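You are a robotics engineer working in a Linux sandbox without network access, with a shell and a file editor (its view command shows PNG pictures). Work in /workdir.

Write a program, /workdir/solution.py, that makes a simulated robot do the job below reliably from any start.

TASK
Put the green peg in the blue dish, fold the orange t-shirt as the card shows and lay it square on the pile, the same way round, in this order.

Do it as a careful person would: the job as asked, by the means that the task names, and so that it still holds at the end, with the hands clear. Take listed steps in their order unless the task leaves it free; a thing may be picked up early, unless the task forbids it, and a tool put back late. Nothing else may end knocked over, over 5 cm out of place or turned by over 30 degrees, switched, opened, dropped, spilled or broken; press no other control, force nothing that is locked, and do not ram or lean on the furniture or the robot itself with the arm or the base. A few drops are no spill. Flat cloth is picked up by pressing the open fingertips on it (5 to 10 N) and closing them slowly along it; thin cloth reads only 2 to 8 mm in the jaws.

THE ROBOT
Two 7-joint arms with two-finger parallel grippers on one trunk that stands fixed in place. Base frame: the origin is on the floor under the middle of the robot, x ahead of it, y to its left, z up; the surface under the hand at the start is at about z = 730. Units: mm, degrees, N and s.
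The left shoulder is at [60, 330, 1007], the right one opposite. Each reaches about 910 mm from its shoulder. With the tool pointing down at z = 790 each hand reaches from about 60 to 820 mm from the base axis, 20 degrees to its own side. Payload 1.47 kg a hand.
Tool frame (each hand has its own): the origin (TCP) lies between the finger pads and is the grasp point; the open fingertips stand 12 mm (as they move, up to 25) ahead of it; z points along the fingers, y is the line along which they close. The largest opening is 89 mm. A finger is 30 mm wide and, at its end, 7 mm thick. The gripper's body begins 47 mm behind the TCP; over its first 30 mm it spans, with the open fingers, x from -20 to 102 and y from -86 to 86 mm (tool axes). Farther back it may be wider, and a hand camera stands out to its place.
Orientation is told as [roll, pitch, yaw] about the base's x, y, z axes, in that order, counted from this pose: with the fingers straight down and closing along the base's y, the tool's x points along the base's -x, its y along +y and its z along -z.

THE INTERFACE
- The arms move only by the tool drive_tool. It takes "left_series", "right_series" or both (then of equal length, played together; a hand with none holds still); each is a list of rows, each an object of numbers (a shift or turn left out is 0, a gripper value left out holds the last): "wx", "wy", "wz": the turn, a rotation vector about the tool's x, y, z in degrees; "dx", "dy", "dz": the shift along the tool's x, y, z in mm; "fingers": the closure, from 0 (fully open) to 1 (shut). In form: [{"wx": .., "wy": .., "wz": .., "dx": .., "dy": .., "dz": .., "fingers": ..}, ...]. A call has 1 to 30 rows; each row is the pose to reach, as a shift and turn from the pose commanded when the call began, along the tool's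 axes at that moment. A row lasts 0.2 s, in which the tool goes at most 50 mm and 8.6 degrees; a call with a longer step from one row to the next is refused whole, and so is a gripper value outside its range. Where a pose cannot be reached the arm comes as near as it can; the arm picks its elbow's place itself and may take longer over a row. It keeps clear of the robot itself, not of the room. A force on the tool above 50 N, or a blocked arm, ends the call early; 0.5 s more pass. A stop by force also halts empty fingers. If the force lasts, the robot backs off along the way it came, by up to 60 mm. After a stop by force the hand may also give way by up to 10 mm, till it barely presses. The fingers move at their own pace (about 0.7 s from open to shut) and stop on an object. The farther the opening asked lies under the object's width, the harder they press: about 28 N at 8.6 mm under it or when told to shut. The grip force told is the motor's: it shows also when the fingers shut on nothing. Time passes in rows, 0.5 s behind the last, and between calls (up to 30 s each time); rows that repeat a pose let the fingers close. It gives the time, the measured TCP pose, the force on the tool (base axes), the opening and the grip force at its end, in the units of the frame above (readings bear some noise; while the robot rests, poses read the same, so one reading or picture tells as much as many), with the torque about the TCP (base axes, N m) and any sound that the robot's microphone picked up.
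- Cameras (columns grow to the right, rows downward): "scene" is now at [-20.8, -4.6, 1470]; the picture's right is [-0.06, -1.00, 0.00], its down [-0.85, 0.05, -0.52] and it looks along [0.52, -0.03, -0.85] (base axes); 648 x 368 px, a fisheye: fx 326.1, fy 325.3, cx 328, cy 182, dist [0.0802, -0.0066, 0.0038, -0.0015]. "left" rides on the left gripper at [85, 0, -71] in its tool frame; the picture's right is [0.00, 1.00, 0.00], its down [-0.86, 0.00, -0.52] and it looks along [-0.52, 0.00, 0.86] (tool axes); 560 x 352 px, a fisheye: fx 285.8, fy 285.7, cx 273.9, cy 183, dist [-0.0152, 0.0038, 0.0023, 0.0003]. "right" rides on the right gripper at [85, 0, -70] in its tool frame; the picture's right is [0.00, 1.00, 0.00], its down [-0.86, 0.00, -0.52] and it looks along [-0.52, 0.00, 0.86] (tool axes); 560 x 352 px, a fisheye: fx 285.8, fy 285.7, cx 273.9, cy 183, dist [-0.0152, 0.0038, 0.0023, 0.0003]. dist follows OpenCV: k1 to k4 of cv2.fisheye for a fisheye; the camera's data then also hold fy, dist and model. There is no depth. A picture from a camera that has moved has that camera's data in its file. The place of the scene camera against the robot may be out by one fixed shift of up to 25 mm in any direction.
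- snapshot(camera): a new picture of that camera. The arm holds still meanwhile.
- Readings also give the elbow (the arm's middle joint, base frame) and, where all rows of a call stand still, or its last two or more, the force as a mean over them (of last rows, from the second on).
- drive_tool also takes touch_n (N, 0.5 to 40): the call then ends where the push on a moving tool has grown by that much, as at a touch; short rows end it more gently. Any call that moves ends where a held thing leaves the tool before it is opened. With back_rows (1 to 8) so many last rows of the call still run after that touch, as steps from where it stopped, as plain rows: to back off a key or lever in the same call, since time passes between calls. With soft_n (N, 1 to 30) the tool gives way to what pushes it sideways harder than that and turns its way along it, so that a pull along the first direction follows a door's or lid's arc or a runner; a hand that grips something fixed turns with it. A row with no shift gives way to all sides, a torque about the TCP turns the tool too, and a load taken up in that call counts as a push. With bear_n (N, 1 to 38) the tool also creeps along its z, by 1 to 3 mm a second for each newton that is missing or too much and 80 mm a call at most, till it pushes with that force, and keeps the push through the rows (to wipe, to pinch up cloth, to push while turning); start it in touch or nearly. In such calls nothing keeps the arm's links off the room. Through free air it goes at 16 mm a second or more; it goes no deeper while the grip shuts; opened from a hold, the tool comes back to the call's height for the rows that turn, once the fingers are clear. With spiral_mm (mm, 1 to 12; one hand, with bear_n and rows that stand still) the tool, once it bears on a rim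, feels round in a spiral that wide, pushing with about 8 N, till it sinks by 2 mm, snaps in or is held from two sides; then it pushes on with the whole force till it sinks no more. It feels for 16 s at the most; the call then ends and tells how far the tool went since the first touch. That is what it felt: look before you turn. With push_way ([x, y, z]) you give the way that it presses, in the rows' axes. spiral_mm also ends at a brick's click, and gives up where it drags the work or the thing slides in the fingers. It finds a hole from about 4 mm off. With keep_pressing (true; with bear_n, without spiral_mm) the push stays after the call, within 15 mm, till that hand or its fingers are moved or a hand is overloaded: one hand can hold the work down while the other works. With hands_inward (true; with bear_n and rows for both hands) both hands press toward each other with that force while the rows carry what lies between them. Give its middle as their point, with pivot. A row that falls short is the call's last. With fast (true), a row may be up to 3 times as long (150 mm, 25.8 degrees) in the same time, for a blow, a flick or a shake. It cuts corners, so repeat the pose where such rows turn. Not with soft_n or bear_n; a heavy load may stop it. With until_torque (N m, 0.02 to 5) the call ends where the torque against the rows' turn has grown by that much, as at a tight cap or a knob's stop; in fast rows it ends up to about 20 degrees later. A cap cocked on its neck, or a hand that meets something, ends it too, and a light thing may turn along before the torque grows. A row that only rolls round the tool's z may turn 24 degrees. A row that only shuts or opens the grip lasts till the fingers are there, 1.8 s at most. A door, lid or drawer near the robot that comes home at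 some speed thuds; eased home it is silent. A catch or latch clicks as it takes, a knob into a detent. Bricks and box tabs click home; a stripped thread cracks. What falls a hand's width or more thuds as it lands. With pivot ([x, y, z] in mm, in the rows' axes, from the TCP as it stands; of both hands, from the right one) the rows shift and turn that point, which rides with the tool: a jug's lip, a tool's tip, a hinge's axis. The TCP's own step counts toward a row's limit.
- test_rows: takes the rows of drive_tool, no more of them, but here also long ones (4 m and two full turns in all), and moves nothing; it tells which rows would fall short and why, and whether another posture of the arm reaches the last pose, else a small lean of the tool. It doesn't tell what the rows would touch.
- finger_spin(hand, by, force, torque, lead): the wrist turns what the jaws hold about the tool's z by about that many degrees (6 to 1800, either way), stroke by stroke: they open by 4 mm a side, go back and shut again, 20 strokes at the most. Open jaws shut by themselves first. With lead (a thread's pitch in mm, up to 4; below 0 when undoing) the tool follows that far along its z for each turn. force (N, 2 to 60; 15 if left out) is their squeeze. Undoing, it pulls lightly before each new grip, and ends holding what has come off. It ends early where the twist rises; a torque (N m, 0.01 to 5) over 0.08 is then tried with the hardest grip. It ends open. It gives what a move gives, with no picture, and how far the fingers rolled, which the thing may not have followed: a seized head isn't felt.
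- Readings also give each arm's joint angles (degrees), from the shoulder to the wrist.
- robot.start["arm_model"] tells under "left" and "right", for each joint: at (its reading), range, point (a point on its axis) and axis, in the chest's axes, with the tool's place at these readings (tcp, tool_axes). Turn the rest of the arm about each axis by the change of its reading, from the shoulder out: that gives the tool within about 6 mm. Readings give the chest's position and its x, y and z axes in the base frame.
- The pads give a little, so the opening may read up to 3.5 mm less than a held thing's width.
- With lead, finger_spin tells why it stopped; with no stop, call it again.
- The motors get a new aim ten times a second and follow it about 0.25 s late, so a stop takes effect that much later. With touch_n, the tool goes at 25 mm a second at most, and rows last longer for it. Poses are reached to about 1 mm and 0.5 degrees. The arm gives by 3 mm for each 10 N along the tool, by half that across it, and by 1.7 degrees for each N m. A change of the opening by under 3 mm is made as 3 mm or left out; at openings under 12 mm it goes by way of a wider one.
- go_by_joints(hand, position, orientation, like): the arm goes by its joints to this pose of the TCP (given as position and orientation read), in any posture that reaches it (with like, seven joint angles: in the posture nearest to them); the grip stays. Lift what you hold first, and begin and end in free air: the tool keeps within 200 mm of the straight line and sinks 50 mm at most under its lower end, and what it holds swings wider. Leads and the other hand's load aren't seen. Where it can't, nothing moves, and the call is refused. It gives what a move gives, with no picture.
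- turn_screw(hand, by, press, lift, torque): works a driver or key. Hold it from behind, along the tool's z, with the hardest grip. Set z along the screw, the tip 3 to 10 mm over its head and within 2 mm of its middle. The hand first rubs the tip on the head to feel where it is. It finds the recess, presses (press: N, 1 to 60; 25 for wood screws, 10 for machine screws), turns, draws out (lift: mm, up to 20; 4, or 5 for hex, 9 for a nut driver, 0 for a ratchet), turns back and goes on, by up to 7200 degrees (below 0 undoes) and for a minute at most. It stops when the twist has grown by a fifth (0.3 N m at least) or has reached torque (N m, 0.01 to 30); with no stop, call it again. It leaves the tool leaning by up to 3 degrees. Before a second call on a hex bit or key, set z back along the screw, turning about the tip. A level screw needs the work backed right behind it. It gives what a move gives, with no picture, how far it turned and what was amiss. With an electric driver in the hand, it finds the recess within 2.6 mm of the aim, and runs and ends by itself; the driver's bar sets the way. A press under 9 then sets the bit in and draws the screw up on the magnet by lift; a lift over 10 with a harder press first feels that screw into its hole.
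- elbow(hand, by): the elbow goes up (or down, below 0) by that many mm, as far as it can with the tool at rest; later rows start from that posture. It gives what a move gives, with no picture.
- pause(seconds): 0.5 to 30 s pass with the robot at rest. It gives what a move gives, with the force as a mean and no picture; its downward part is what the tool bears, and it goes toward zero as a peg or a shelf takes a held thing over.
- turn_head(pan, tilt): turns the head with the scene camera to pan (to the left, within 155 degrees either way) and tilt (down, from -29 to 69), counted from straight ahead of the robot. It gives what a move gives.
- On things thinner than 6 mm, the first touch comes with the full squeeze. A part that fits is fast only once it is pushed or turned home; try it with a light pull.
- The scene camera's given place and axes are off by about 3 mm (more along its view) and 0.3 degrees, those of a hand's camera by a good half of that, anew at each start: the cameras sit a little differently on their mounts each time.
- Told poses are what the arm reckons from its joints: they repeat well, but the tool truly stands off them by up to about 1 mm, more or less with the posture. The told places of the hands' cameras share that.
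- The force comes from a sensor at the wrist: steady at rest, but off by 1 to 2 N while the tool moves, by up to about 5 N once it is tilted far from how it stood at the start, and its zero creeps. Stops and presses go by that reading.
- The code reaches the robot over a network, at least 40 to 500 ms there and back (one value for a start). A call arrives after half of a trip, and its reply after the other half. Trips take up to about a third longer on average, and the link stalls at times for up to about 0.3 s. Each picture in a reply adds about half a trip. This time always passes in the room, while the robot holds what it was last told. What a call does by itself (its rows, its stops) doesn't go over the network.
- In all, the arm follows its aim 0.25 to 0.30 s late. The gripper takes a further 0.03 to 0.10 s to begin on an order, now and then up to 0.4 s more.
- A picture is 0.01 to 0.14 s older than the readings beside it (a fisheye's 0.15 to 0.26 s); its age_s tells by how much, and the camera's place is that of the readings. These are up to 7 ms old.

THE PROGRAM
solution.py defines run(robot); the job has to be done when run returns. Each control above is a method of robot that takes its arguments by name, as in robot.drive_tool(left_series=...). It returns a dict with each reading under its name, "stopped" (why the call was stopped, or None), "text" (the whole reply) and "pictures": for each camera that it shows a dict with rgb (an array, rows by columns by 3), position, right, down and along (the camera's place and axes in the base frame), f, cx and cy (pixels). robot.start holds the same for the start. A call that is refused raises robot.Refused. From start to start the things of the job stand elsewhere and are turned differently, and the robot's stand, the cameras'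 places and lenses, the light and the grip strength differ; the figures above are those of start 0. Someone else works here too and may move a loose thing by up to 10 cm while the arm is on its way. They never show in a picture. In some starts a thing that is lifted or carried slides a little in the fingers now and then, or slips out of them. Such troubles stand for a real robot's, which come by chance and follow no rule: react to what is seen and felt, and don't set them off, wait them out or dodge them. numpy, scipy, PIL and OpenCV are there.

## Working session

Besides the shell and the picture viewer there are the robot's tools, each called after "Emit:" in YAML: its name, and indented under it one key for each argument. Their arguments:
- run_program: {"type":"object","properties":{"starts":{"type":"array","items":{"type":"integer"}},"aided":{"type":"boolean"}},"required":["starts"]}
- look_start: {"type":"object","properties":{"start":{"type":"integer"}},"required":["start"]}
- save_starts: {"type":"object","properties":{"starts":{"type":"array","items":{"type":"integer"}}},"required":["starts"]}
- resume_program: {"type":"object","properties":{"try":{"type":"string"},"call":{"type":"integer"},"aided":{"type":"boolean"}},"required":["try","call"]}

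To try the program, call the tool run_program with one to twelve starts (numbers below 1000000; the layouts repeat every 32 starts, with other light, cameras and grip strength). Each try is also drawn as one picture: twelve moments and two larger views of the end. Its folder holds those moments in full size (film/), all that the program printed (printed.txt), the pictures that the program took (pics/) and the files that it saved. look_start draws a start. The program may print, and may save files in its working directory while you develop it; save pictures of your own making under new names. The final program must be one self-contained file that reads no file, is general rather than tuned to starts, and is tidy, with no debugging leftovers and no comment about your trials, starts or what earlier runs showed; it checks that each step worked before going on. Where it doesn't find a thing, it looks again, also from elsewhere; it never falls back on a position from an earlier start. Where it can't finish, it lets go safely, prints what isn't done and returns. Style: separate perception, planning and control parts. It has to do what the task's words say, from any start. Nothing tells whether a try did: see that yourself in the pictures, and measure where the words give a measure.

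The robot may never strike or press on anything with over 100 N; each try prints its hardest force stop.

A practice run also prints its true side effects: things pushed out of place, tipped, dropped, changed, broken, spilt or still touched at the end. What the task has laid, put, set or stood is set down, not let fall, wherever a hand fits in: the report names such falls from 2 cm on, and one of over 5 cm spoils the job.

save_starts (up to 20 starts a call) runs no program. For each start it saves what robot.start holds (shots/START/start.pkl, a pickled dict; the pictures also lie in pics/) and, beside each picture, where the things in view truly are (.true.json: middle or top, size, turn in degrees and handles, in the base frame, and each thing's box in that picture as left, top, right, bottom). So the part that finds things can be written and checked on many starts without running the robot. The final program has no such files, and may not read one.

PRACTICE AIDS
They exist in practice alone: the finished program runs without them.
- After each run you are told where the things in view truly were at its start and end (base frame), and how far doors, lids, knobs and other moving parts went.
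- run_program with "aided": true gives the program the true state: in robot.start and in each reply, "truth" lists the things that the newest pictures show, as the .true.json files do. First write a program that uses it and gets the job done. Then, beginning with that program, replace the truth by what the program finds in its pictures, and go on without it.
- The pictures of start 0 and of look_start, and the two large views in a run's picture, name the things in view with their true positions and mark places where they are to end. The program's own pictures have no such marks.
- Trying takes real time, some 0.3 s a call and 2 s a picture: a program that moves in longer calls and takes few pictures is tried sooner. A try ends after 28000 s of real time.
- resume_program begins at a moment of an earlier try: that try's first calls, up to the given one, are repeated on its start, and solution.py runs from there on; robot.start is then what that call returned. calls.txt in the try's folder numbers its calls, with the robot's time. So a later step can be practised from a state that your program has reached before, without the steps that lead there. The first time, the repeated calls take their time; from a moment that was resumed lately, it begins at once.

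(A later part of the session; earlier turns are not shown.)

View /workdir/dev/m1.png

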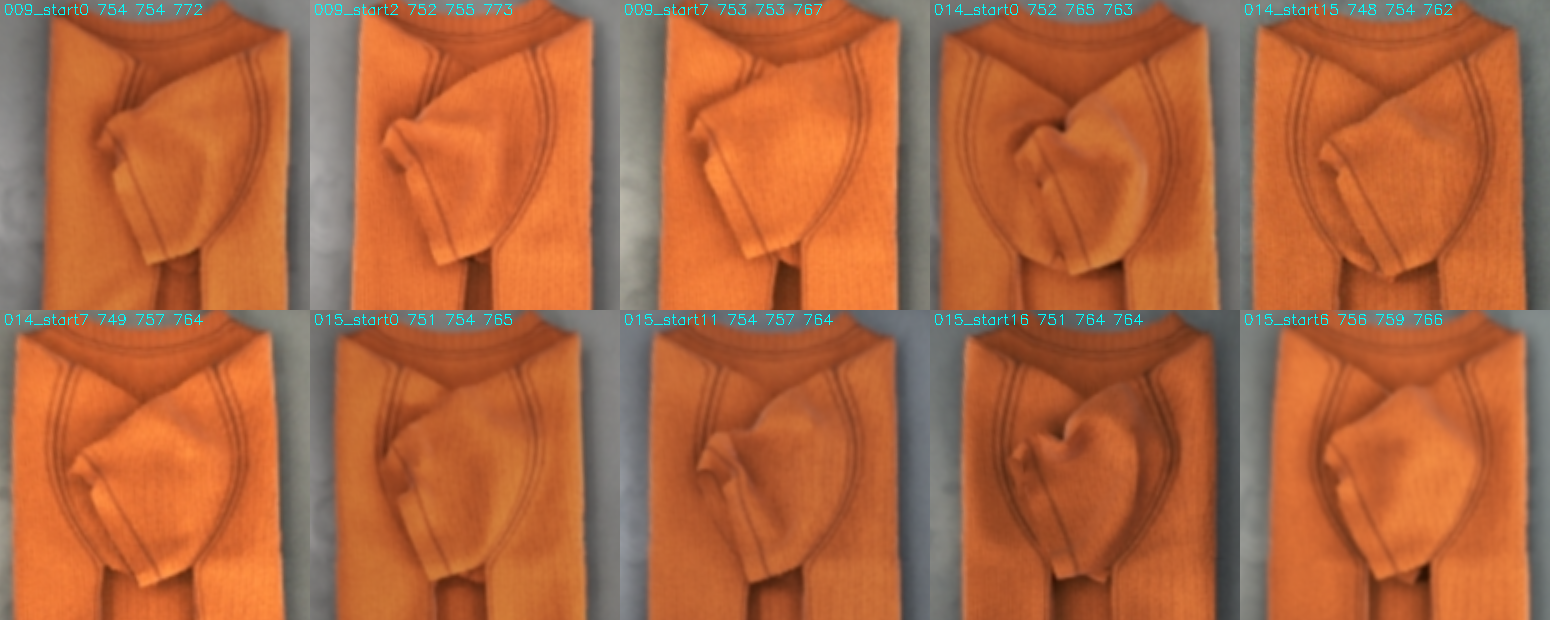

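```bash
cd /workdir && wc -l src/*.py dev/*.py && cat src/a_head.py && cat src/b_perception.py
```

```text
    79 src/a_head.py
   250 src/b_perception.py
   209 src/c_planning.py
   102 src/d_control.py
   206 src/e_job.py
     9 dev/build.py
    15 dev/c.py
    32 dev/caps.py
    57 dev/devtools.py
   216 dev/e1.py
    50 dev/e2.py
     9 dev/ed.py
    53 dev/kin.py
   124 dev/lib0.py
   128 dev/lib1.py
    12 dev/mont.py
    17 dev/off.py
    30 dev/s.py
    11 dev/t2.py
    15 dev/t3.py
     7 dev/t4.py
     5 dev/t5.py
     8 dev/t6.py
    11 dev/t7.py
    19 dev/tm.py
    36 dev/tp.py
    13 dev/tv.py
    13 dev/v.py
    10 dev/x1.py
    31 dev/x2.py
    34 dev/x3.py
    44 dev/x4.py
    23 dev/x5.py
  1878 total
"""Puts the green peg in the blue dish, folds the orange t-shirt and lays it on the pile.

The shirt lies on its front. As the card shows, its sides and sleeves are folded in
and it is folded in half; it is then lifted by that fold, turned round and laid on
the pile with its front and collar up. Units: mm, degrees, N; base frame.
"""
from dataclasses import dataclass, replace
from itertools import permutations

import cv2
import numpy as np
from scipy import ndimage
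from scipy.spatial.transform import Rotation

TABLE = 730.0
FOLDED_WIDTH, FOLDED_LENGTH = 180.0, 220.0
EDGE_TOLERANCE = 17.0

HANDS = ("left", "right")
SIDE = {"left": 1.0, "right": -1.0}
FULL_OPENING = 89.0
TIP_AHEAD = 25.0
TOOL_DOWN = np.diag([-1.0, 1.0, -1.0])
CAMERA_FROM_TIP = np.array([85.0, 0.0, -96.0])
SAFE_HEIGHT = TABLE + 200
PINCH_MARGIN = 5.0
HAND_SPREAD = 64.0


class Trouble(Exception):
    """A step that did not work."""


def unit(angle):
    return np.array([np.cos(np.radians(angle)), np.sin(np.radians(angle))])


def heading(vector):
    return float(np.degrees(np.arctan2(vector[1], vector[0])))


def wrap(angle, near=0.0, period=360.0):
    return near + (angle - near + period / 2) % period - period / 2


@dataclass(frozen=True)
class Frame:
    """Axes on the table: u runs along the angle, v to the left of it."""
    origin: np.ndarray
    angle: float

    @property
    def u(self):
        return unit(self.angle)

    @property
    def v(self):
        return unit(self.angle + 90)

    def point(self, u, v):
        return self.origin + u * self.u + v * self.v

    def local(self, points):
        return (np.asarray(points) - self.origin) @ np.array([self.u, self.v]).T


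@dataclass(frozen=True)
class Box(Frame):
    """A rectangle about the origin, with its length along u."""
    length: float
    width: float

    def inset(self, points):
        """How far the points lie inside the nearest edge."""
        return np.min([self.length / 2, self.width / 2] - np.abs(self.local(points)), axis=-1)

    def corners(self):
        return np.array([self.point(a * self.length / 2, b * self.width / 2)
                         for a in (-1, 1) for b in (-1, 1)])


# ---------------------------------------------------------------- perception

def project(picture, points):
    """Pixels of base-frame points in a fisheye picture."""
    rays = np.asarray(points, float) - picture["position"]
    x, y, z = (rays @ np.asarray(picture[axis]) for axis in ("right", "down", "along"))
    radius = np.hypot(x, y)
    angle = np.arctan2(radius, z)
    bent = angle * np.polyval([*picture["dist"][::-1], 1.0], angle ** 2)
    scale = np.where(angle < 1.3, bent, 10.0) / np.maximum(radius, 1e-9)
    return np.stack([picture["cx"] + picture["f"] * x * scale,
                     picture["cy"] + picture["fy"] * y * scale], axis=-1)


def clear_pixels(picture):
    """The pixels that show the room and not the camera's own fingers."""
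    clear = np.ones(picture["rgb"].shape[:2], np.uint8)
    clear[picture["rgb"].max(axis=2) < 6] = 0
    if "tool" in picture:
        position, axes, opening = picture["tool"]
        gap, tip = opening / 2, TIP_AHEAD + 1 - 12 * (opening / FULL_OPENING) ** 3
        pad = [(gap - 2, tip), (gap + 10, tip), (gap - 2, tip - 50), (gap + 18, tip - 50)]
        link = [(gap - 2, tip - 38), (gap + 24, tip - 38), (gap - 8, -50), (gap + 48, -50)]
        for side in (-1, 1):
            for part in (pad, link):
                solid = np.array([(x, side * y, z) for x in (-18, 18) for y, z in part])
                pixels = project(picture, position + solid @ axes.T)
                cv2.fillConvexPoly(clear, cv2.convexHull(np.int32(pixels)), 0)
    return clear


class TopView:
    """A picture laid flat on the level plane at height z, round a centre."""

    def __init__(self, picture, centre, reach, z, cell=1.0):
        steps = np.arange(-reach, reach + cell, cell)
        self.cell = cell
        self.xy = np.stack(np.meshgrid(centre[0] + steps, centre[1] + steps, indexing="ij"), axis=-1)
        pixels = np.float32(project(picture, np.dstack([self.xy, np.full(self.xy.shape[:2], z)])))
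        smooth = cv2.GaussianBlur(np.float32(picture["rgb"]), (0, 0), 0.6)
        self.rgb = cv2.remap(smooth, pixels, None, cv2.INTER_LINEAR)
        self.seen = cv2.remap(clear_pixels(picture), pixels, None, cv2.INTER_NEAREST) > 0
        self.hue, self.saturation, self.value = cv2.split(cv2.cvtColor(self.rgb / 255, cv2.COLOR_RGB2HSV))

    def coloured(self, low, high, saturation):
        return (self.seen & ((self.hue - low) % 360 <= (high - low) % 360)
                & (self.saturation > saturation) & (self.value > 0.08))

    def warm(self):
        """Orange or yellow; glare makes the one look like the other."""
        return self.coloured(5, 68, 0.36)

    def green(self):
        return self.coloured(85, 150, 0.36)

    def blue(self):
        return self.coloured(205, 255, 0.42)

    def blobs(self, mask, smallest, largest, close=3.0):
        """The mask's pieces with holes filled, largest first, within these areas (mm2)."""
        size = 2 * max(1, round(close / self.cell)) + 1
        mask = cv2.morphologyEx(np.uint8(mask), cv2.MORPH_CLOSE, np.ones((size, size), np.uint8))
        mask = cv2.morphologyEx(mask, cv2.MORPH_OPEN, np.ones((3, 3), np.uint8))
        labels, _ = ndimage.label(ndimage.binary_fill_holes(mask))
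        areas = np.bincount(labels.ravel())[1:] * self.cell ** 2
        return [labels == k + 1 for k in np.argsort(-areas) if smallest <= areas[k] <= largest]

    def outline(self, blob):
        return self.xy[blob & ~ndimage.binary_erosion(blob)]

    def hidden_share(self, blob):
        """The share of a blob's rim that borders on what the picture doesn't show."""
        rim = ndimage.binary_dilation(blob, iterations=3) & ~blob
        return 1 - self.seen[rim].mean()


def enclosing_box(points):
    """The smallest rectangle round the points, its length being the longer side."""
    centre, (a, b), angle = cv2.minAreaRect(np.float32(points))
    return Box(np.array(centre), wrap(angle if a >= b else angle + 90, period=180), max(a, b), min(a, b))


def edge_line(points, low, high, side):
    """Slope and offset of the second coordinate's outer limit, between low and high of the first."""
    points = points[(points[:, 0] >= low) & (points[:, 0] <= high)]
    bins = np.int32((points[:, 0] - low) / 4)
    limit = np.array([points[bins == k][np.argmax(side * points[bins == k, 1])] for k in np.unique(bins)])
    if len(limit) < 5:
        raise Trouble("an edge of the cloth is not in view")
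    weights = np.ones(len(limit))
    for _ in range(6):
        line = np.polyfit(limit[:, 0], limit[:, 1], 1, w=weights)
        weights = 1 / np.hypot(1.5, limit[:, 1] - np.polyval(line, limit[:, 0]))
    return line


def squared_box(outline, angle):
    """The rectangle of a folded garment, set by its two long sides, near the given angle."""
    frame = Frame(outline.mean(axis=0), angle)
    for _ in range(3):
        local = frame.local(outline)
        start, end = local[:, 0].min(), local[:, 0].max()
        trim = 0.14 * (end - start)
        left, right = (edge_line(local, start + trim, end - trim, side) for side in (1, -1))
        middle, axis = (start + end) / 2, (left + right) / 2
        frame = Frame(frame.point(middle, np.polyval(axis, middle)), frame.angle + np.degrees(np.arctan(axis[0])))
    return Box(frame.origin, frame.angle, end - start, np.polyval(left - right, middle))


def search_view(picture, z):
    return TopView(picture, (500.0, 0.0), 620, z, cell=2.0)


def find_peg(view, pile=None):
    """The peg's box; the green print on the pile is told from it by its shape and depth of colour."""
    found = []
    for blob in view.blobs(view.green(), 450, 3200):
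        points = view.xy[blob]
        box = enclosing_box(points)
        on_pile = pile is not None and pile.inset(box.origin) > 0
        if 62 < box.length < 115 and box.width < 44 and view.hidden_share(blob) < 0.15:
            axis = np.linalg.eigh(np.cov(points.T))[1][:, 1]
            frame = Frame(points.mean(axis=0), wrap(heading(axis), period=180))
            along = frame.local(points)[:, 0]
            centre = frame.point((along.min() + along.max()) / 2, 0)
            found.append((on_pile, abs(box.length - 84), Box(centre, frame.angle, box.length, box.width)))
    return min(found, key=lambda entry: entry[:2])[2] if found else None


def find_dish(view):
    for blob in view.blobs(view.blue(), 6000, 24000, close=6):
        box = enclosing_box(view.xy[blob])
        if box.length < 190 and box.width > 70 and view.hidden_share(blob) < 0.1:
            return box
    return None


def dish_is_at(view, dish):
    """Whether the part of the dish that is in view lies where the box says."""
    open_view = view.seen & ~ndimage.binary_dilation(view.green(), iterations=4)
    inset, blue = dish.inset(view.xy), view.blue()
    inner, ring = open_view & (inset > 6) & (inset < 20), open_view & (inset < -14) & (inset > -28)
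    return inner.sum() > 500 and blue[inner].mean() > 0.7 and blue[ring].mean() < 0.06


def find_pile(view):
    """The box of the pile's top shirt, with u towards its collar."""
    area = FOLDED_WIDTH * FOLDED_LENGTH
    yellow = view.warm() & (view.hue > 35)
    for blob in view.blobs(yellow, 0.6 * area, 1.6 * area):
        outline = view.outline(blob)
        rough = enclosing_box(outline)
        if rough.length < 1.3 * FOLDED_LENGTH and view.hidden_share(blob) < 0.1:
            return collar_ahead(squared_box(outline, rough.angle), outline)
    return None


def collar_ahead(box, outline):
    """Turns a folded shirt's box so that u points to the end with the neck's hollow."""
    local = box.local(outline)
    middle = local[np.abs(local[:, 1]) < 0.08 * box.width, 0]
    return box if middle.max() < -middle.min() else replace(box, angle=wrap(box.angle + 180))


def top_height(first, second, box):
    """The height at which two pictures from different places agree on the top of the box."""
    heights = np.arange(TABLE + 10, TABLE + 130, 2.0)
    scores = []
    for z in heights:
        views = [TopView(picture, box.origin, 130, z, cell=2.0) for picture in (first, second)]
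        shared = views[0].seen & views[1].seen & (box.inset(views[0].xy) > 22)
        tints = [(view.rgb[..., 0] / (view.rgb.sum(axis=2) + 1))[shared] for view in views]
        scores.append(np.corrcoef(*tints)[0, 1] if shared.sum() > 500 else -1.0)
    if max(scores) < 0.6:
        raise Trouble("the height of the pile can't be made out")
    return float(heights[int(np.argmax(scores))])


def cloth_blobs(view, pile, smallest):
    blobs = view.blobs(view.warm() & (pile.inset(view.xy) < -12), smallest, 260000)
    return [blob for blob in blobs if np.median(view.saturation[blob]) > 0.5]


def find_cloth(view, pile):
    """What the picture shows of the outline of the shirt on the table, if that is most of it."""
    for blob in cloth_blobs(view, pile, 0.5 * FOLDED_WIDTH * FOLDED_LENGTH):
        if view.hidden_share(blob) < 0.35:
            return view.xy[blob & ~ndimage.binary_erosion(blob) & ndimage.binary_erosion(view.seen, iterations=3)]
    return None


def find_shirt(view, pile, angle):
    """The shirt, open or with its sides folded in, if its hem and both its sides are in view."""
    outline = find_cloth(view, pile)
    try:
        shirt = None if outline is None else measure_shirt(outline, angle)
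    except Trouble:
        return None
    return shirt if shirt is not None and shirt.length > 1.5 * FOLDED_LENGTH else None


def find_edge(picture, pile, place, inward):
    """The point of the cloth's edge that a finger coming inward at this place meets first."""
    view, frame = TopView(picture, place, 60, TABLE + 3), Frame(place, inward)
    for blob in cloth_blobs(view, pile, 500):
        local = frame.local(view.xy[blob])
        local = local[np.abs(local[:, 1]) < 10]
        if len(local) > 100:
            return frame.point(np.percentile(local[:, 0], 0.5), 0)
    return None


@dataclass(frozen=True)
class Shirt(Frame):
    """The shirt on the table: origin in the middle of the hem, u towards the collar."""
    length: float
    outline: np.ndarray

    def side_line(self, side, low=0.04, high=0.48):
        return edge_line(self.outline, low * self.length, high * self.length, side)

    def side_at(self, side, u):
        return float(np.polyval(self.side_line(side), u))

    def sleeve_tip(self, side):
        reach = side * self.outline[:, 1]
        return np.array([self.outline[reach > reach.max() - 3, 0].mean(), side * reach.max()])

    def shoulder(self):
        """How far the shoulders reach along u, beside the collar."""
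        out = np.abs(self.outline[:, 1])
        ends = [self.outline[(out > 72) & (out < 84) & (side * self.outline[:, 1] > 0), 0] for side in (1, -1)]
        return float(np.mean([end.max() for end in ends if len(end)]))


def measure_shirt(outline, angle):
    """Sets the shirt's frame by the lower part of its two sides and by its hem."""
    frame = Frame(outline.mean(axis=0), angle)
    for _ in range(3):
        local = frame.local(outline)
        start, end = local[:, 0].min(), local[:, 0].max()
        left, right = (edge_line(local, start + 25, (start + end) / 2 - 10, side) for side in (1, -1))
        axis = (left + right) / 2
        hem = edge_line(local[:, ::-1], np.polyval(right, start) + 15, np.polyval(left, start) - 15, -1)
        v = np.polyval(axis, start)
        frame = Frame(frame.point(np.polyval(hem, v), v), frame.angle + np.degrees(np.arctan(axis[0])))
    local = frame.local(outline)
    return Shirt(frame.origin, frame.angle, float(local[:, 0].max()), local)
```

```bash
cd /workdir && cat src/c_planning.py
```

```text
# ------------------------------------------------------------------ planning

@dataclass(frozen=True)
class Pose:
    """A hand: where its fingertips are, its yaw, its opening, and how its fingers lean in x and y."""
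    tip: np.ndarray
    yaw: float
    opening: float = FULL_OPENING
    lean: tuple = (0.0, 0.0)

    @property
    def axes(self):
        lean = Rotation.from_rotvec([self.lean[1], -self.lean[0], 0], degrees=True)
        return (lean * Rotation.from_euler("z", self.yaw, degrees=True)).as_matrix() @ TOOL_DOWN

    @property
    def tcp(self):
        return self.tip - TIP_AHEAD * self.axes[:, 2]

    def moved(self, level=(0.0, 0.0), up=0.0, **changes):
        return replace(self, tip=self.tip + [*level, up], **changes)

    def at_height(self, z):
        return self.moved(up=z - self.tip[2])

    def towards(self, goal, share):
        return Pose(self.tip + share * (goal.tip - self.tip), self.yaw + share * (goal.yaw - self.yaw),
                    goal.opening, self.lean + share * np.subtract(goal.lean, self.lean))

    def rows_to(self, goal, stride):
        """How many rows the way to the goal takes."""
        tilt = np.linalg.norm(np.subtract(goal.lean, self.lean))
        shift = np.linalg.norm(goal.tip - self.tip) + TIP_AHEAD * np.radians(tilt)
        return max(1, int(np.ceil(max(shift / stride, np.hypot(goal.yaw - self.yaw, tilt) / 7.8))))


def pose_at(point, z, yaw, opening=FULL_OPENING, lean=(0.0, 0.0)):
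    return Pose(np.array([*point, z]), yaw, opening, lean)


class Reach:
    """What an arm can reach with its elbow up."""

    def __init__(self, start, hand):
        model = start["arm_model"][hand]
        points = np.array(model["point"])
        self.side = SIDE[hand]
        self.shoulder = start["chest position"] + points[0] @ np.array(start["chest axes"])
        self.span = np.linalg.norm(points[3] - points[0]) + np.linalg.norm(points[5] - points[3])
        wrist = np.array(model["tool_axes"]) @ (points[5] - model["tcp"])
        self.wrist_back, self.wrist_aside = -wrist[2], np.hypot(wrist[0], wrist[1])

    def wrist_distance(self, pose):
        along = pose.axes[:, 2]
        way = pose.tcp - self.wrist_back * along - self.shoulder
        return np.hypot(way @ along, np.linalg.norm(np.cross(way, along)) - self.wrist_aside)

    def reaches(self, pose, cramped=False):
        """Near the shoulder the elbow swings aside, which is allowed only where the move may be cramped."""
        return self.span / (5.5 if cramped else 3) <= self.wrist_distance(pose) <= self.span - 12

    def leaned(self, pose, cramped=False):
        """The pose, with the fingers leaning from or to the shoulder as far as reaching it takes."""
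        way = unit(heading(pose.tip - self.shoulder)) * np.sign(self.wrist_distance(pose) - self.span / 2)
        for lean in range(50):
            candidate = replace(pose, lean=pose.lean + lean * way)
            if self.reaches(candidate, cramped):
                return candidate
        raise Trouble(f"the place {pose.tip.round()} is out of reach")

    def posture(self, pose):
        bearing = heading(pose.tip - self.shoulder)
        return [-self.side * bearing, 20.0, 0.0, 100.0, 0.0, 60.0, wrap(self.side * (pose.yaw - bearing) - 180)]


def viewing_pose(spot, height, yaw):
    """Puts the hand's camera over a spot, which then lies amid the part of the picture free of fingers."""
    pose = pose_at(spot, TABLE + height, yaw, lean=-19 * unit(yaw))
    return replace(pose, tip=pose.tip - pose.axes @ CAMERA_FROM_TIP)


@dataclass(frozen=True)
class Grip:
    """A pinch on an edge of the cloth. One finger stays on the cloth and the other scoops the edge up.

    The scoop is how much lower that finger stands; depth is the way from the edge to its crease.
    """
    edge: np.ndarray
    inward: float
    yaw: float
    opening: float
    scoop: float
    depth: float = 0.0

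    @property
    def inset(self):
        """How far inside the edge the cloth will leave the fingertips."""
        return self.opening - PINCH_MARGIN

    def landing(self):
        way = unit(self.inward)
        return pose_at(self.edge + (self.inset - self.opening / 2) * way, TABLE + 2 + self.scoop, self.yaw,
                       self.opening, np.degrees(self.scoop / (self.opening + 7)) * way)

    def closing(self):
        """The hand shifts a row ahead of the fingers, which start late."""
        openings = [self.opening] * 2 + list(np.arange(self.opening, 11.9, -5)) + [0.0, 0.0]
        return [self.landing().moved((self.opening - max(ahead, 3)) / 2 * unit(self.inward), opening=opening)
                for opening, ahead in zip(openings, openings[1:] + [0.0])]


def side_grips(shirt, side, flat):
    """The hand on that side takes the sleeve's tip and the other one the corner of the hem.

    The depths come from the flat shirt, less the cloth that the round of the crease takes up.
    """
    near, far = HANDS[::int(side)]
    inward = shirt.angle + np.degrees(np.arctan(shirt.side_line(side)[0])) - 90 * side
    sleeve = (flat.sleeve_tip(1)[1] - flat.sleeve_tip(-1)[1] - FOLDED_WIDTH) / 2 - 10
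    body = flat.side_at(1, 100) - FOLDED_WIDTH / 2 + 3
    return {near: Grip(shirt.point(*shirt.sleeve_tip(side)), inward, shirt.angle + 180 * side, 32.0, 1.5, sleeve),
            far: Grip(shirt.point(22, shirt.side_at(side, 22)), inward, shirt.angle, 32.0, 1.5, body)}


def hem_grips(strip):
    return {hand: Grip(strip.point(0, side * HAND_SPREAD), strip.angle, strip.angle + 270 * side, 37.0, 5.0,
                       strip.shoulder() / 2 - 1) for hand, side in SIDE.items()}


def turning_grip(packet):
    return {"right": Grip(packet.point(-packet.length / 2, 0), packet.angle, packet.angle - 270, 37.0, 6.0)}


def carrying_grips(packet):
    return {hand: Grip(packet.point(packet.length / 2, side * HAND_SPREAD), packet.angle + 180,
                       packet.angle + 270 * side, 37.0, 6.0) for hand, side in SIDE.items()}


def fold_path(start, grip, end_height, end_lean):
    """The arc that turns the held cloth over its crease."""
    way, radius = unit(grip.inward), grip.depth - grip.inset
    path = []
    for share in np.arange(2, 15) / 14:
        angle = np.pi * share
        z = TABLE + 3 + 0.85 * radius * np.sin(angle) + (end_height - 3) * min(1.0, 3 * share)
        lean = -end_lean * np.clip((share - 0.3) / 0.6, 0, 1) * way
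        path.append(pose_at(start.tip[:2] + radius * (1 - np.cos(angle)) * way, z, start.yaw, 0.0, lean))
    return path


def wiping_path(start, away):
    """Opens the fingers a little and wipes a thin edge flat while leaving it."""
    return [start.moved(out * away, up, opening=18.0)
            for out, up in ((0, 0), (0, 0), (12, 0), (26, 2), (36, 14), (36, 50))]


def leaving_path(start, away):
    """Frees the thick edge of the folded shirt and rises over it, so that the shirt isn't drawn along."""
    return [start.moved(out * away, up, opening=32.0)
            for out, up in ((0, 0), (5, 0), (10, 0), (12, 8), (24, 18), (34, 30), (34, 60))]


def turning_path(start, packet):
    """Draws the folded shirt round on the table like a trailer, till its fold points away from the robot."""
    drawbar, course = 150.0, packet.angle + 180
    axle = start.tip[:2] + (start.tip[0] - 330 - drawbar) * unit(course)
    path = []
    for bearing in np.linspace(course, 384, 22):
        lean = np.interp(bearing, (200, 260), (5, 20)) * unit(bearing + 180)
        path.append(pose_at(axle + drawbar * unit(bearing), start.tip[2], bearing - 450, 0.0, lean))
        axle = axle + 5 * unit(bearing) * (bearing < 260 or bearing > 345)
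    return path


def lifting_path(start, grip, height):
    """Raises the fold over the far end of the shirt, which hardly slides until it hangs."""
    rise = height - start.tip[2]
    return [start.moved(130 * (1 - np.cos(angle)) * unit(grip.inward),
                        rise * np.sin(angle) * (0.6 + 0.4 * np.sin(angle)), lean=(0.0, 0.0))
            for angle in np.radians(np.arange(10, 91, 10))]


def over_pile(pile, hand, u, z):
    """A carrying hand's pose; the right wrist is at its limit when the pile is turned far clockwise."""
    yaw = max(pile.angle, -10.0) - 270 if hand == "right" else pile.angle + 270
    lean = np.interp(u, (-80, 20), (5, 15)) * pile.u
    return pose_at(pile.point(u, SIDE[hand] * HAND_SPREAD), z, yaw, 0.0, lean)


def laying_path(pile, top, hand, hanging, end):
    """Lowers the shirt's free end behind the pile, then draws the shirt over the pile's far edge."""
    behind = pile.length / 2 + 28
    return [over_pile(pile, hand, u, top + z) for u, z in
            ((behind, hanging - 15), (behind - 50, hanging - 40), (20, 105), (end + 35, 34), (end, 26))]


def peg_route(start, dish, pile):
    """Places by which the peg gets to the dish without passing over the pile."""
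    def clear(route):
        return all(pile.inset(np.linspace(a, b, 30)[4:-4]).max() < -35 for a, b in zip(route, route[1:]))

    def length(route):
        return np.linalg.norm(np.diff(route, axis=0), axis=1).sum()

    corners = list(replace(pile, length=pile.length + 100, width=pile.width + 100).corners())
    routes = [[start, *via, dish.origin] for count in range(3) for via in permutations(corners, count)]
    return min(routes, key=lambda route: (not clear(route), length(route)))[1:]
```

```bash
cd /workdir && cat src/d_control.py
```

```text
# ------------------------------------------------------------------- control

class Arms:
    """Moves the hands along lists of poses and keeps track of where they are."""

    def __init__(self, robot):
        self.robot, self.reading = robot, robot.start
        self.reach = {hand: Reach(robot.start, hand) for hand in HANDS}
        self.pose = {hand: self.measured(hand, 140 * SIDE[hand]) for hand in HANDS}

    def opening(self, hand):
        return self.reading[f"{hand}_opening"]

    def measured(self, hand, near_yaw):
        axes = Rotation.from_euler("xyz", self.reading[f"{hand}_orientation"], degrees=True).as_matrix() @ TOOL_DOWN
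        along = axes[:, 2]
        lean = np.degrees(np.arctan2(np.hypot(*along[:2]), -along[2])) * unit(heading(along))
        upright = Rotation.from_rotvec([-lean[1], lean[0], 0], degrees=True).apply(-axes[:, 0])
        return Pose(self.reading[f"{hand}_position"] + TIP_AHEAD * along, wrap(heading(upright), near_yaw),
                    self.opening(hand), lean)

    def rows(self, hand, path):
        origin, axes = self.pose[hand].tcp, self.pose[hand].axes
        return [dict(zip(("dx", "dy", "dz", "wx", "wy", "wz", "fingers"), map(float, (
            *(axes.T @ (pose.tcp - origin)), *Rotation.from_matrix(axes.T @ pose.axes).as_rotvec(degrees=True),
            np.clip(1 - pose.opening / FULL_OPENING, 0, 1))))) for pose in path]

    def note_arrival(self, hand, goal):
        """Keeps the goal as the hand's pose if it is there, else what is measured."""
        actual = self.measured(hand, (goal.yaw + self.pose[hand].yaw) / 2)
        there = np.linalg.norm(actual.tip - goal.tip) < 1.5 and np.abs(actual.axes - goal.axes).max() < 0.02
        self.pose[hand] = goal if there else replace(actual, opening=goal.opening)

    def follow(self, paths, stride=45.0, cramped=False, **options):
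        """Takes the hands through their poses in step. Tells whether a touch ended the move."""
        last, steps = dict(self.pose), {hand: [] for hand in paths}
        for goals in zip(*paths.values()):
            goals = {hand: self.reach[hand].leaned(goal, cramped) for hand, goal in zip(paths, goals)}
            count = max(last[hand].rows_to(goal, stride) for hand, goal in goals.items())
            for hand, goal in goals.items():
                steps[hand] += [last[hand].towards(goal, k / count) for k in range(1, count + 1)]
            last.update(goals)
        for first in range(0, len(steps[hand]), 30):
            part = {hand: path[first:first + 30] for hand, path in steps.items()}
            series = {f"{hand}_series": self.rows(hand, path) for hand, path in part.items()}
            self.reading = self.robot.drive_tool(**series, **options)
            for hand, path in part.items():
                self.note_arrival(hand, path[-1])
            if self.reading["stopped"] and "touch_n" in options:
                return True
            if self.reading["stopped"] or "out of reach" in self.reading["text"]:
                raise Trouble(f"a move was cut short: {self.reading['stopped'] or 'out of reach'}")
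        return False

    def move(self, hand, *path, **options):
        return self.follow({hand: path}, **options)

    def travel(self, hand, goal):
        """Goes to a pose by way of a safe height, with the elbow up. It crosses under the other arm low."""
        if self.pose[hand].tip[2] < SAFE_HEIGHT - 10:
            self.move(hand, replace(self.pose[hand].at_height(SAFE_HEIGHT), lean=(0.0, 0.0)))
        reach, side = self.reach[hand], SIDE[hand]
        entry = goal.moved((0.0, side * max(0.0, -100 - side * goal.tip[1])))
        above = reach.leaned(entry.at_height(max(goal.tip[2], SAFE_HEIGHT)))
        orientation = Rotation.from_matrix(above.axes @ TOOL_DOWN).as_euler("xyz", degrees=True)
        self.reading = self.robot.go_by_joints(hand=hand, position=above.tcp.tolist(),
                                               orientation=orientation.tolist(), like=reach.posture(above))
        self.pose[hand] = replace(above, opening=self.pose[hand].opening)
        self.note_arrival(hand, self.pose[hand])
        if self.reading["stopped"]:
            raise Trouble(f"a move was cut short: {self.reading['stopped']}")
        self.move(hand, entry, goal)

    def withdraw(self, hands=HANDS):
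        """Takes the hands up and out to their own sides."""
        paths = {}
        for hand in hands:
            pose, side = self.pose[hand], SIDE[hand]
            rest = pose_at((430.0, 380.0 * side), SAFE_HEIGHT + 70, side * np.clip(side * pose.yaw, 45, 300))
            paths[hand] = [pose.at_height(max(pose.tip[2], TABLE + 80)), rest]
        self.follow(paths)

    def picture(self, hand):
        self.reading = self.robot.pause(seconds=0.6)
        pose = self.measured(hand, 0.0)
        return {**self.robot.snapshot(camera=hand)["pictures"][hand], "tool": (pose.tcp, pose.axes, pose.opening)}

    def pinch(self, grips):
        """Pinches the cloth and lifts it a little."""
        self.follow({hand: [grip.landing().moved(up=30), grip.landing()] for hand, grip in grips.items()}, cramped=True)
        self.follow({hand: grip.closing() for hand, grip in grips.items()}, cramped=True, bear_n=6)
        self.follow({hand: [self.pose[hand].moved(up=16)] for hand in grips}, cramped=True)

    def hold(self, hands, thickness=1.0):
        return all(self.opening(hand) > thickness for hand in hands)

    def let_go(self, hands):
        """Opens the fingers where they are and lifts them clear."""
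        opened = {hand: self.pose[hand].moved(opening=max(self.opening(hand) + 15, 30.0)) for hand in hands}
        self.follow({hand: [pose, pose, pose, pose.moved(up=60)] for hand, pose in opened.items()})
```

```bash
cd /workdir && cat src/e_job.py; cat dev/x1.py dev/devtools.py dev/build.py
```

```text
# ----------------------------------------------------------------------- job

class Job:
    """The steps of the job. Each looks before it acts and checks what it has done."""

    SEARCH_SPOTS = ((420.0, 200.0), (420.0, 60.0), (540.0, 150.0), (380.0, 350.0))

    def __init__(self, robot):
        self.arms = Arms(robot)
        self.pile = self.pile_top = self.shirt = self.flat = self.packet = None

    def view(self, hand, spot, height, yaw, opening=FULL_OPENING):
        self.arms.travel(hand, replace(viewing_pose(spot, height, yaw), opening=opening))
        return self.arms.picture(hand)

    def search(self, name, hand, find, z, first=(), opening=FULL_OPENING):
        """Looks from one place after another till the thing is found."""
        for spot in [*first, *(np.array(self.SEARCH_SPOTS) * [1, SIDE[hand]])]:
            found = find(search_view(self.view(hand, spot, 500, 0.0, opening), z))
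            if found is not None:
                return found
        raise Trouble(f"the {name} was not found")

    def measure_pile(self):
        self.arms.withdraw(["right"])
        rough = self.search("pile", "left", find_pile, TABLE + 40)
        aside = self.view("left", rough.point(90, 0), 380, rough.angle + 90)
        above = self.view("left", rough.origin, 380, rough.angle + 90)
        self.pile_top = top_height(above, aside, rough)
        self.pile = find_pile(TopView(above, rough.origin, 220, self.pile_top - 3))
        if self.pile is None:
            raise Trouble("the pile was not found")

    # The peg

    def locate_dish(self):
        rough = self.search("dish", "left", find_dish, TABLE + 25, [(560.0, self.pile.origin[1])])
        picture = self.view("left", rough.origin, 300, rough.angle % 180)
        dish = find_dish(TopView(picture, rough.origin, 220, TABLE + 25))
        if dish is None:
            raise Trouble("the dish was not found")
        return dish

    def take_peg(self):
        """Hovers over the peg till it is seen right under the hand, then grips its middle."""
        arms = self.arms
        peg = self.search("peg", "left", lambda view: find_peg(view, self.pile), TABLE + 10)
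        for _ in range(4):
            floor = self.pile_top if self.pile.inset(peg.origin) > 0 else TABLE
            hover = pose_at(peg.origin, floor + 95, wrap(peg.angle, 60, 180), 42.0)
            if np.linalg.norm(hover.tip - arms.pose["left"].tip) < 60:
                arms.move("left", hover)
            else:
                arms.travel("left", hover)
            aim, peg = peg, find_peg(TopView(arms.picture("left"), peg.origin, 160, floor + 12), self.pile)
            if peg is None:
                return None
            if np.linalg.norm(peg.origin - aim.origin) < 10:
                break
        grip = pose_at(peg.origin, floor + 4, wrap(peg.angle, hover.yaw, 180), 42.0)
        arms.move("left", grip.moved(up=50), grip.moved(up=28))
        if not arms.move("left", grip, touch_n=8):
            arms.move("left", replace(grip, opening=0.0))
            if 10 < arms.opening("left") < 32:
                return floor
        arms.let_go(["left"])
        return None

    def set_peg_down(self, dish, floor):
        """Carries the peg low, and lowers it into the dish if that is still in its place."""
        arms = self.arms
        start = arms.pose["left"].at_height(max(floor + 20, TABLE + 46))
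        *way, middle = peg_route(start.tip[:2], dish, self.pile)
        over = pose_at(middle, start.tip[2], wrap(dish.angle, 90, 180), 0.0)
        arms.move("left", start, *[pose_at(place, start.tip[2], start.yaw, 0.0) for place in way], over, stride=25)
        while arms.opening("left") > 10 and not dish_is_at(TopView(arms.picture("left"), dish.origin, 110, TABLE + 25), dish):
            raise Trouble("dish moved")
        if arms.opening("left") > 10:
            arms.move("left", over.at_height(TABLE + 26), touch_n=4)
            arms.move("left", over.at_height(TABLE + 2), stride=2.5, touch_n=4)
        arms.let_go(["left"])

    def peg_is_in(self, dish):
        picture = self.view("left", dish.origin, 300, dish.angle % 180)
        dish = find_dish(TopView(picture, dish.origin, 220, TABLE + 25))
        peg = find_peg(TopView(picture, self.arms.pose["left"].tip[:2], 220, TABLE + 17), self.pile)
        return dish is not None and peg is not None and dish.inset(peg.corners()).min() > 0

    def put_peg_in_dish(self):
        for _ in range(5):
            dish = self.locate_dish()
            floor = self.take_peg()
            if floor is not None:
                self.set_peg_down(dish, floor)
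                if self.peg_is_in(dish):
                    self.arms.withdraw(["left"])
                    return
        raise Trouble("the peg is not in the dish")

    # The shirt

    def locate_shirt(self, lengthwise=False):
        """Measures the shirt from right above it; lengthwise suits a shirt with its sides folded in."""
        for _ in range(3):
            if self.shirt is None:
                self.shirt = self.search("orange shirt", "right", lambda view: find_shirt(view, self.pile, 0.0),
                                         TABLE + 4, opening=14.0)
            known, middle = self.shirt, self.shirt.point(FOLDED_LENGTH, 0)
            if lengthwise:
                picture = self.view("right", middle, 370, known.angle - 90)
            else:
                picture = self.view("right", known.point(165, 0), 490, known.angle, opening=14.0)
            self.shirt = find_shirt(TopView(picture, middle, 400, TABLE + 4), self.pile, known.angle)
            if self.shirt is not None and np.linalg.norm(self.shirt.origin - known.origin) < 60:
                return self.shirt
        raise Trouble("the orange shirt could not be measured")

    def locate_packet(self):
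        """Measures the folded shirt on the table, from where it is expected to be."""
        for _ in range(3):
            known = self.packet
            picture = self.view("right", known.origin, 330, known.angle - 90)
            outline = find_cloth(TopView(picture, known.origin, 300, TABLE + 16), self.pile)
            if outline is not None:
                self.packet = squared_box(outline, known.angle)
                if np.linalg.norm(self.packet.origin - known.origin) < 50:
                    return self.packet
        raise Trouble("the folded shirt could not be measured")

    def aim(self, grips):
        """Sets each grip by a close look at its edge. Tells whether the edges are where they were seen."""
        self.arms.withdraw()
        for hand, grip in grips.items():
            self.arms.travel(hand, grip.landing().moved(up=95))
        for hand, grip in grips.items():
            edge = find_edge(self.arms.picture(hand), self.pile, grip.edge, grip.inward)
            if edge is None or np.linalg.norm(edge - grip.edge) > 14:
                return False
            grips[hand] = replace(grip, edge=edge)
        return True

    def take(self, part, locate, plan, thickness=1.0):
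        """Looks, plans the grips and pinches till every hand holds the cloth."""
        for _ in range(3):
            grips = plan(locate())
            if self.aim(grips):
                self.arms.pinch(grips)
                if self.arms.hold(grips, thickness):
                    return grips
                self.arms.let_go(grips)
            self.arms.withdraw()
        raise Trouble(f"the {part} could not be gripped")

    def turn_over(self, grips, end_height, end_lean):
        arms = self.arms
        arms.follow({hand: fold_path(arms.pose[hand], grip, end_height, end_lean) for hand, grip in grips.items()},
                    stride=48)
        arms.follow({hand: wiping_path(arms.pose[hand], unit(grip.inward)) for hand, grip in grips.items()})
        arms.withdraw()

    def room_for_left_hand(self, shirt):
        """How far the shirt has to go to the left for the left hand to reach its right hem corner."""
        landing = side_grips(shirt, -1, shirt)["left"].landing()
        return next(shift for shift in np.arange(0.0, 200.0, 2.0)
                    if self.arms.reach["left"].reaches(landing.moved(shift * shirt.v)))

    def fold_left_side(self):
        grips = self.take("left side", self.locate_shirt, lambda shirt: side_grips(shirt, 1, shirt))
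        self.flat = self.shirt
        shift = self.room_for_left_hand(self.flat)
        if shift > 0:
            lifts = {"left": 45.0, "right": 15.0}
            self.arms.follow({hand: [self.arms.pose[hand].moved(shift * self.flat.v, lift)]
                              for hand, lift in lifts.items()}, stride=16)
            grips = {hand: replace(grip, depth=grip.depth - lifts[hand] / 9) for hand, grip in grips.items()}
        self.turn_over(grips, 16, 12)

    def fold_right_side(self):
        grips = self.take("right side", self.locate_shirt, lambda shirt: side_grips(shirt, -1, self.flat))
        self.turn_over(grips, 19, 20)

    def fold_in_half(self):
        grips = self.take("hem", lambda: self.locate_shirt(lengthwise=True), hem_grips)
        self.turn_over(grips, 24, 0)
        self.packet = Box(self.shirt.point(1.5 * FOLDED_LENGTH, 0), self.shirt.angle, FOLDED_LENGTH, FOLDED_WIDTH)

    def turn_round(self):
        arms = self.arms
        self.take("fold", self.locate_packet, turning_grip)
        arms.move("right", *turning_path(arms.pose["right"], self.packet), stride=28)
        self.packet = replace(self.packet, origin=arms.pose["right"].tip[:2] - 80 * unit(18), angle=18.0)
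        arms.move("right", *leaving_path(arms.pose["right"], self.packet.u))

    def lay_on_pile(self):
        arms = self.arms
        grips = self.take("fold", self.locate_packet, carrying_grips, thickness=5.8)
        hanging = self.packet.length - grips["left"].inset
        height = self.pile_top + hanging + 35
        arms.follow({hand: lifting_path(arms.pose[hand], grip, height) for hand, grip in grips.items()}, stride=30)
        arms.follow({hand: [over_pile(self.pile, hand, self.pile.length / 2 + 28, height)] for hand in HANDS}, stride=28)
        end = self.packet.length / 2 - hanging
        arms.follow({hand: laying_path(self.pile, self.pile_top, hand, hanging, end) for hand in HANDS}, stride=18, cramped=True)
        arms.follow({hand: leaving_path(arms.pose[hand], -self.pile.u) for hand in HANDS}, cramped=True)
        arms.withdraw()
def run(robot):
    P = Proxy(robot); job = Job(P); P.watch = ('turn_over', 'fold_left_side', 'lay_on_pile')
    log({k: (v.get('centre') or v.get('top'), v.get('yaw')) for k, v in P.truth.items() if 'teal' not in k})
    try:
        for step in (job.measure_pile, job.put_peg_in_dish, job.fold_left_side, job.fold_right_side, job.fold_in_half, job.turn_round, job.lay_on_pile):
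            log('=====', step.__name__); step()
        job.view('left', job.pile.origin, 380, job.pile.angle + 90)
        job.arms.travel('left', pose_at(job.pile.point(0, 250), 850, 270 + job.pile.angle, lean=-40 * job.pile.v)); P.snapshot(camera='left')
    except (Trouble, robot.Refused) as e:
        log('TROUBLE', e); print('TROUBLE', e)


# ======================= DEV =======================
import time, json
T0 = time.time()
IDS = __IDS__
MODEL = __MODEL__
def log(*a):
    with open('log.txt', 'a') as f: print(*a, file=f)
def rnd(x, n=0): return np.round(np.asarray(x, float), n).tolist() if n else np.round(np.asarray(x, float)).astype(int).tolist()
class Proxy:
    def __init__(s, robot):
        s.r = robot; s.Refused = robot.Refused; s.start = dict(robot.start); s.n = 0; s.watch = (); s.truth = {}; s.shown = None
        if 'arm_model' not in s.start: s.start.update({k: v for k, v in MODEL.items() if k not in s.start})
        if 'left_position' not in s.start: s.start.update(robot.pause(seconds=0.5)); s.start.update({k: v for k, v in MODEL.items() if k not in s.start})
        s.note(robot.start)
    def note(s, r):
        for t in r.get('truth') or []:
            if t['name'] != 'folded t-shirt' or t['centre'][2] > 750: s.truth[t['name']] = t
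    def __getattr__(s, name):
        def call(**kw):
            import inspect
            who = [f.function for f in inspect.stack()[1:7] if f.function not in ('follow', 'move', 'run', '<module>', 'wrapped')][:2]
            try: r = getattr(s.r, name)(**kw)
            except s.Refused as e: log('REFUSED', name, who, str(e)[:400]); raise
            s.n += 1; s.note(r)
            if name == 'pause': return r
            if name == 'snapshot':
                t = s.truth.get('orange t-shirt'); d = t and ' '.join(f'{k[:4]}{rnd(v, 2 if k == "lies_open" else 0)}'.replace(', ', ',') for k, v in t.items() if k not in ('name', 'box', 'corners'))
                log(f'{s.n} snap', kw['camera'], d if d != s.shown else ''); s.shown = d
                return r
            hands = [h for h in HANDS if h + '_series' in kw or kw.get('hand') == h]
            odd = [l for l in r['text'].split('\n') if ': [' not in l and not l.split(':')[0].endswith(('time', 'opening', 'force'))]
            def hs(h):
                Q = Rotation.from_euler('xyz', r[h + '_orientation'], degrees=True).as_matrix() @ TOOL_DOWN
                return f"| {h[0].upper()} {rnd(r[h + '_position'] + 25 * Q[:, 2], 1)} ln{rnd(np.degrees(np.arcsin(Q[:2, 2])))} F{rnd(r[h + '_ft_force'])} o{r[h + '_opening']} g{r[h + '_gripper_force']:.0f} J{rnd(r[h + '_joint angles'])}".replace(', ', ',')
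            log(f"{s.n} {'/'.join(who)}{'*' if name != 'drive_tool' else ''} t={r['time']} w={time.time() - T0:.0f}", *map(hs, hands), *odd)
            if s.watch and name == 'drive_tool' and who[0] in s.watch: s.snapshot(camera='scene')
            return r
        return call
def show(x):
    if isinstance(x, Shirt):
        try: return f"Shirt {rnd(x.origin,1)} a{x.angle:.1f} L{x.length:.0f} left{rnd(np.polyval(x.side_line(1,.06,.5),[20,220]))}..{rnd(np.polyval(x.side_line(1,.5,.9),[240,400]))} right{rnd(np.polyval(x.side_line(-1,.06,.5),[20,220]))}..{rnd(np.polyval(x.side_line(-1,.5,.9),[240,400]))} tips{rnd(x.sleeve_tip(1))}{rnd(x.sleeve_tip(-1))} sh{x.shoulder():.0f}"
        except Exception as e: return f'Shirt {rnd(x.origin,1)} {e}'
    if isinstance(x, Box): return f"Box {rnd(x.origin,1)} a{x.angle:.1f} {x.length:.0f}x{x.width:.0f}"
    if isinstance(x, Frame): return f"Frame {rnd(x.origin,1)} a{x.angle:.1f}"
    if isinstance(x, np.ndarray): return str(rnd(x, 1)) if x.size < 9 else f'array{x.shape}'
    return str(x)
def trace(*names):
    for name in names:
        def make(f, name):
            def wrapped(*a, **k):
                r = f(*a, **k); log('   >', name, show(r), ('from ' + show(a[2])) if name == 'find_edge' else ''); return r
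            return wrapped
        globals()[name] = make(globals()[name], name)
trace('find_peg', 'find_dish', 'find_pile', 'top_height', 'measure_shirt', 'find_edge', 'dish_is_at', 'squared_box')
def start_id(robot): return IDS.get(tuple(robot.start.get('left_position', ())))
import sys,glob,re
src=''.join(open(f).read() for f in sorted(glob.glob('/workdir/src/[a-e]_*.py')))
if len(sys.argv)>1:
    lib=open('/workdir/dev/lib1.py').read()
    d=open('/workdir/dev/devtools.py').read()
    d=d.replace('__IDS__',re.search(r'^IDS = (.*)$',lib,re.M)[1]).replace('__MODEL__',re.search(r'^MODEL = (.*)$',lib,re.M)[1])
    src+=d+open(sys.argv[1]).read()
else: src+=open('/workdir/src/f_run.py').read()
open('/workdir/solution.py','w').write(src); compile(src,'solution.py','exec'); print(len(src.split('\n')),'lines')
```

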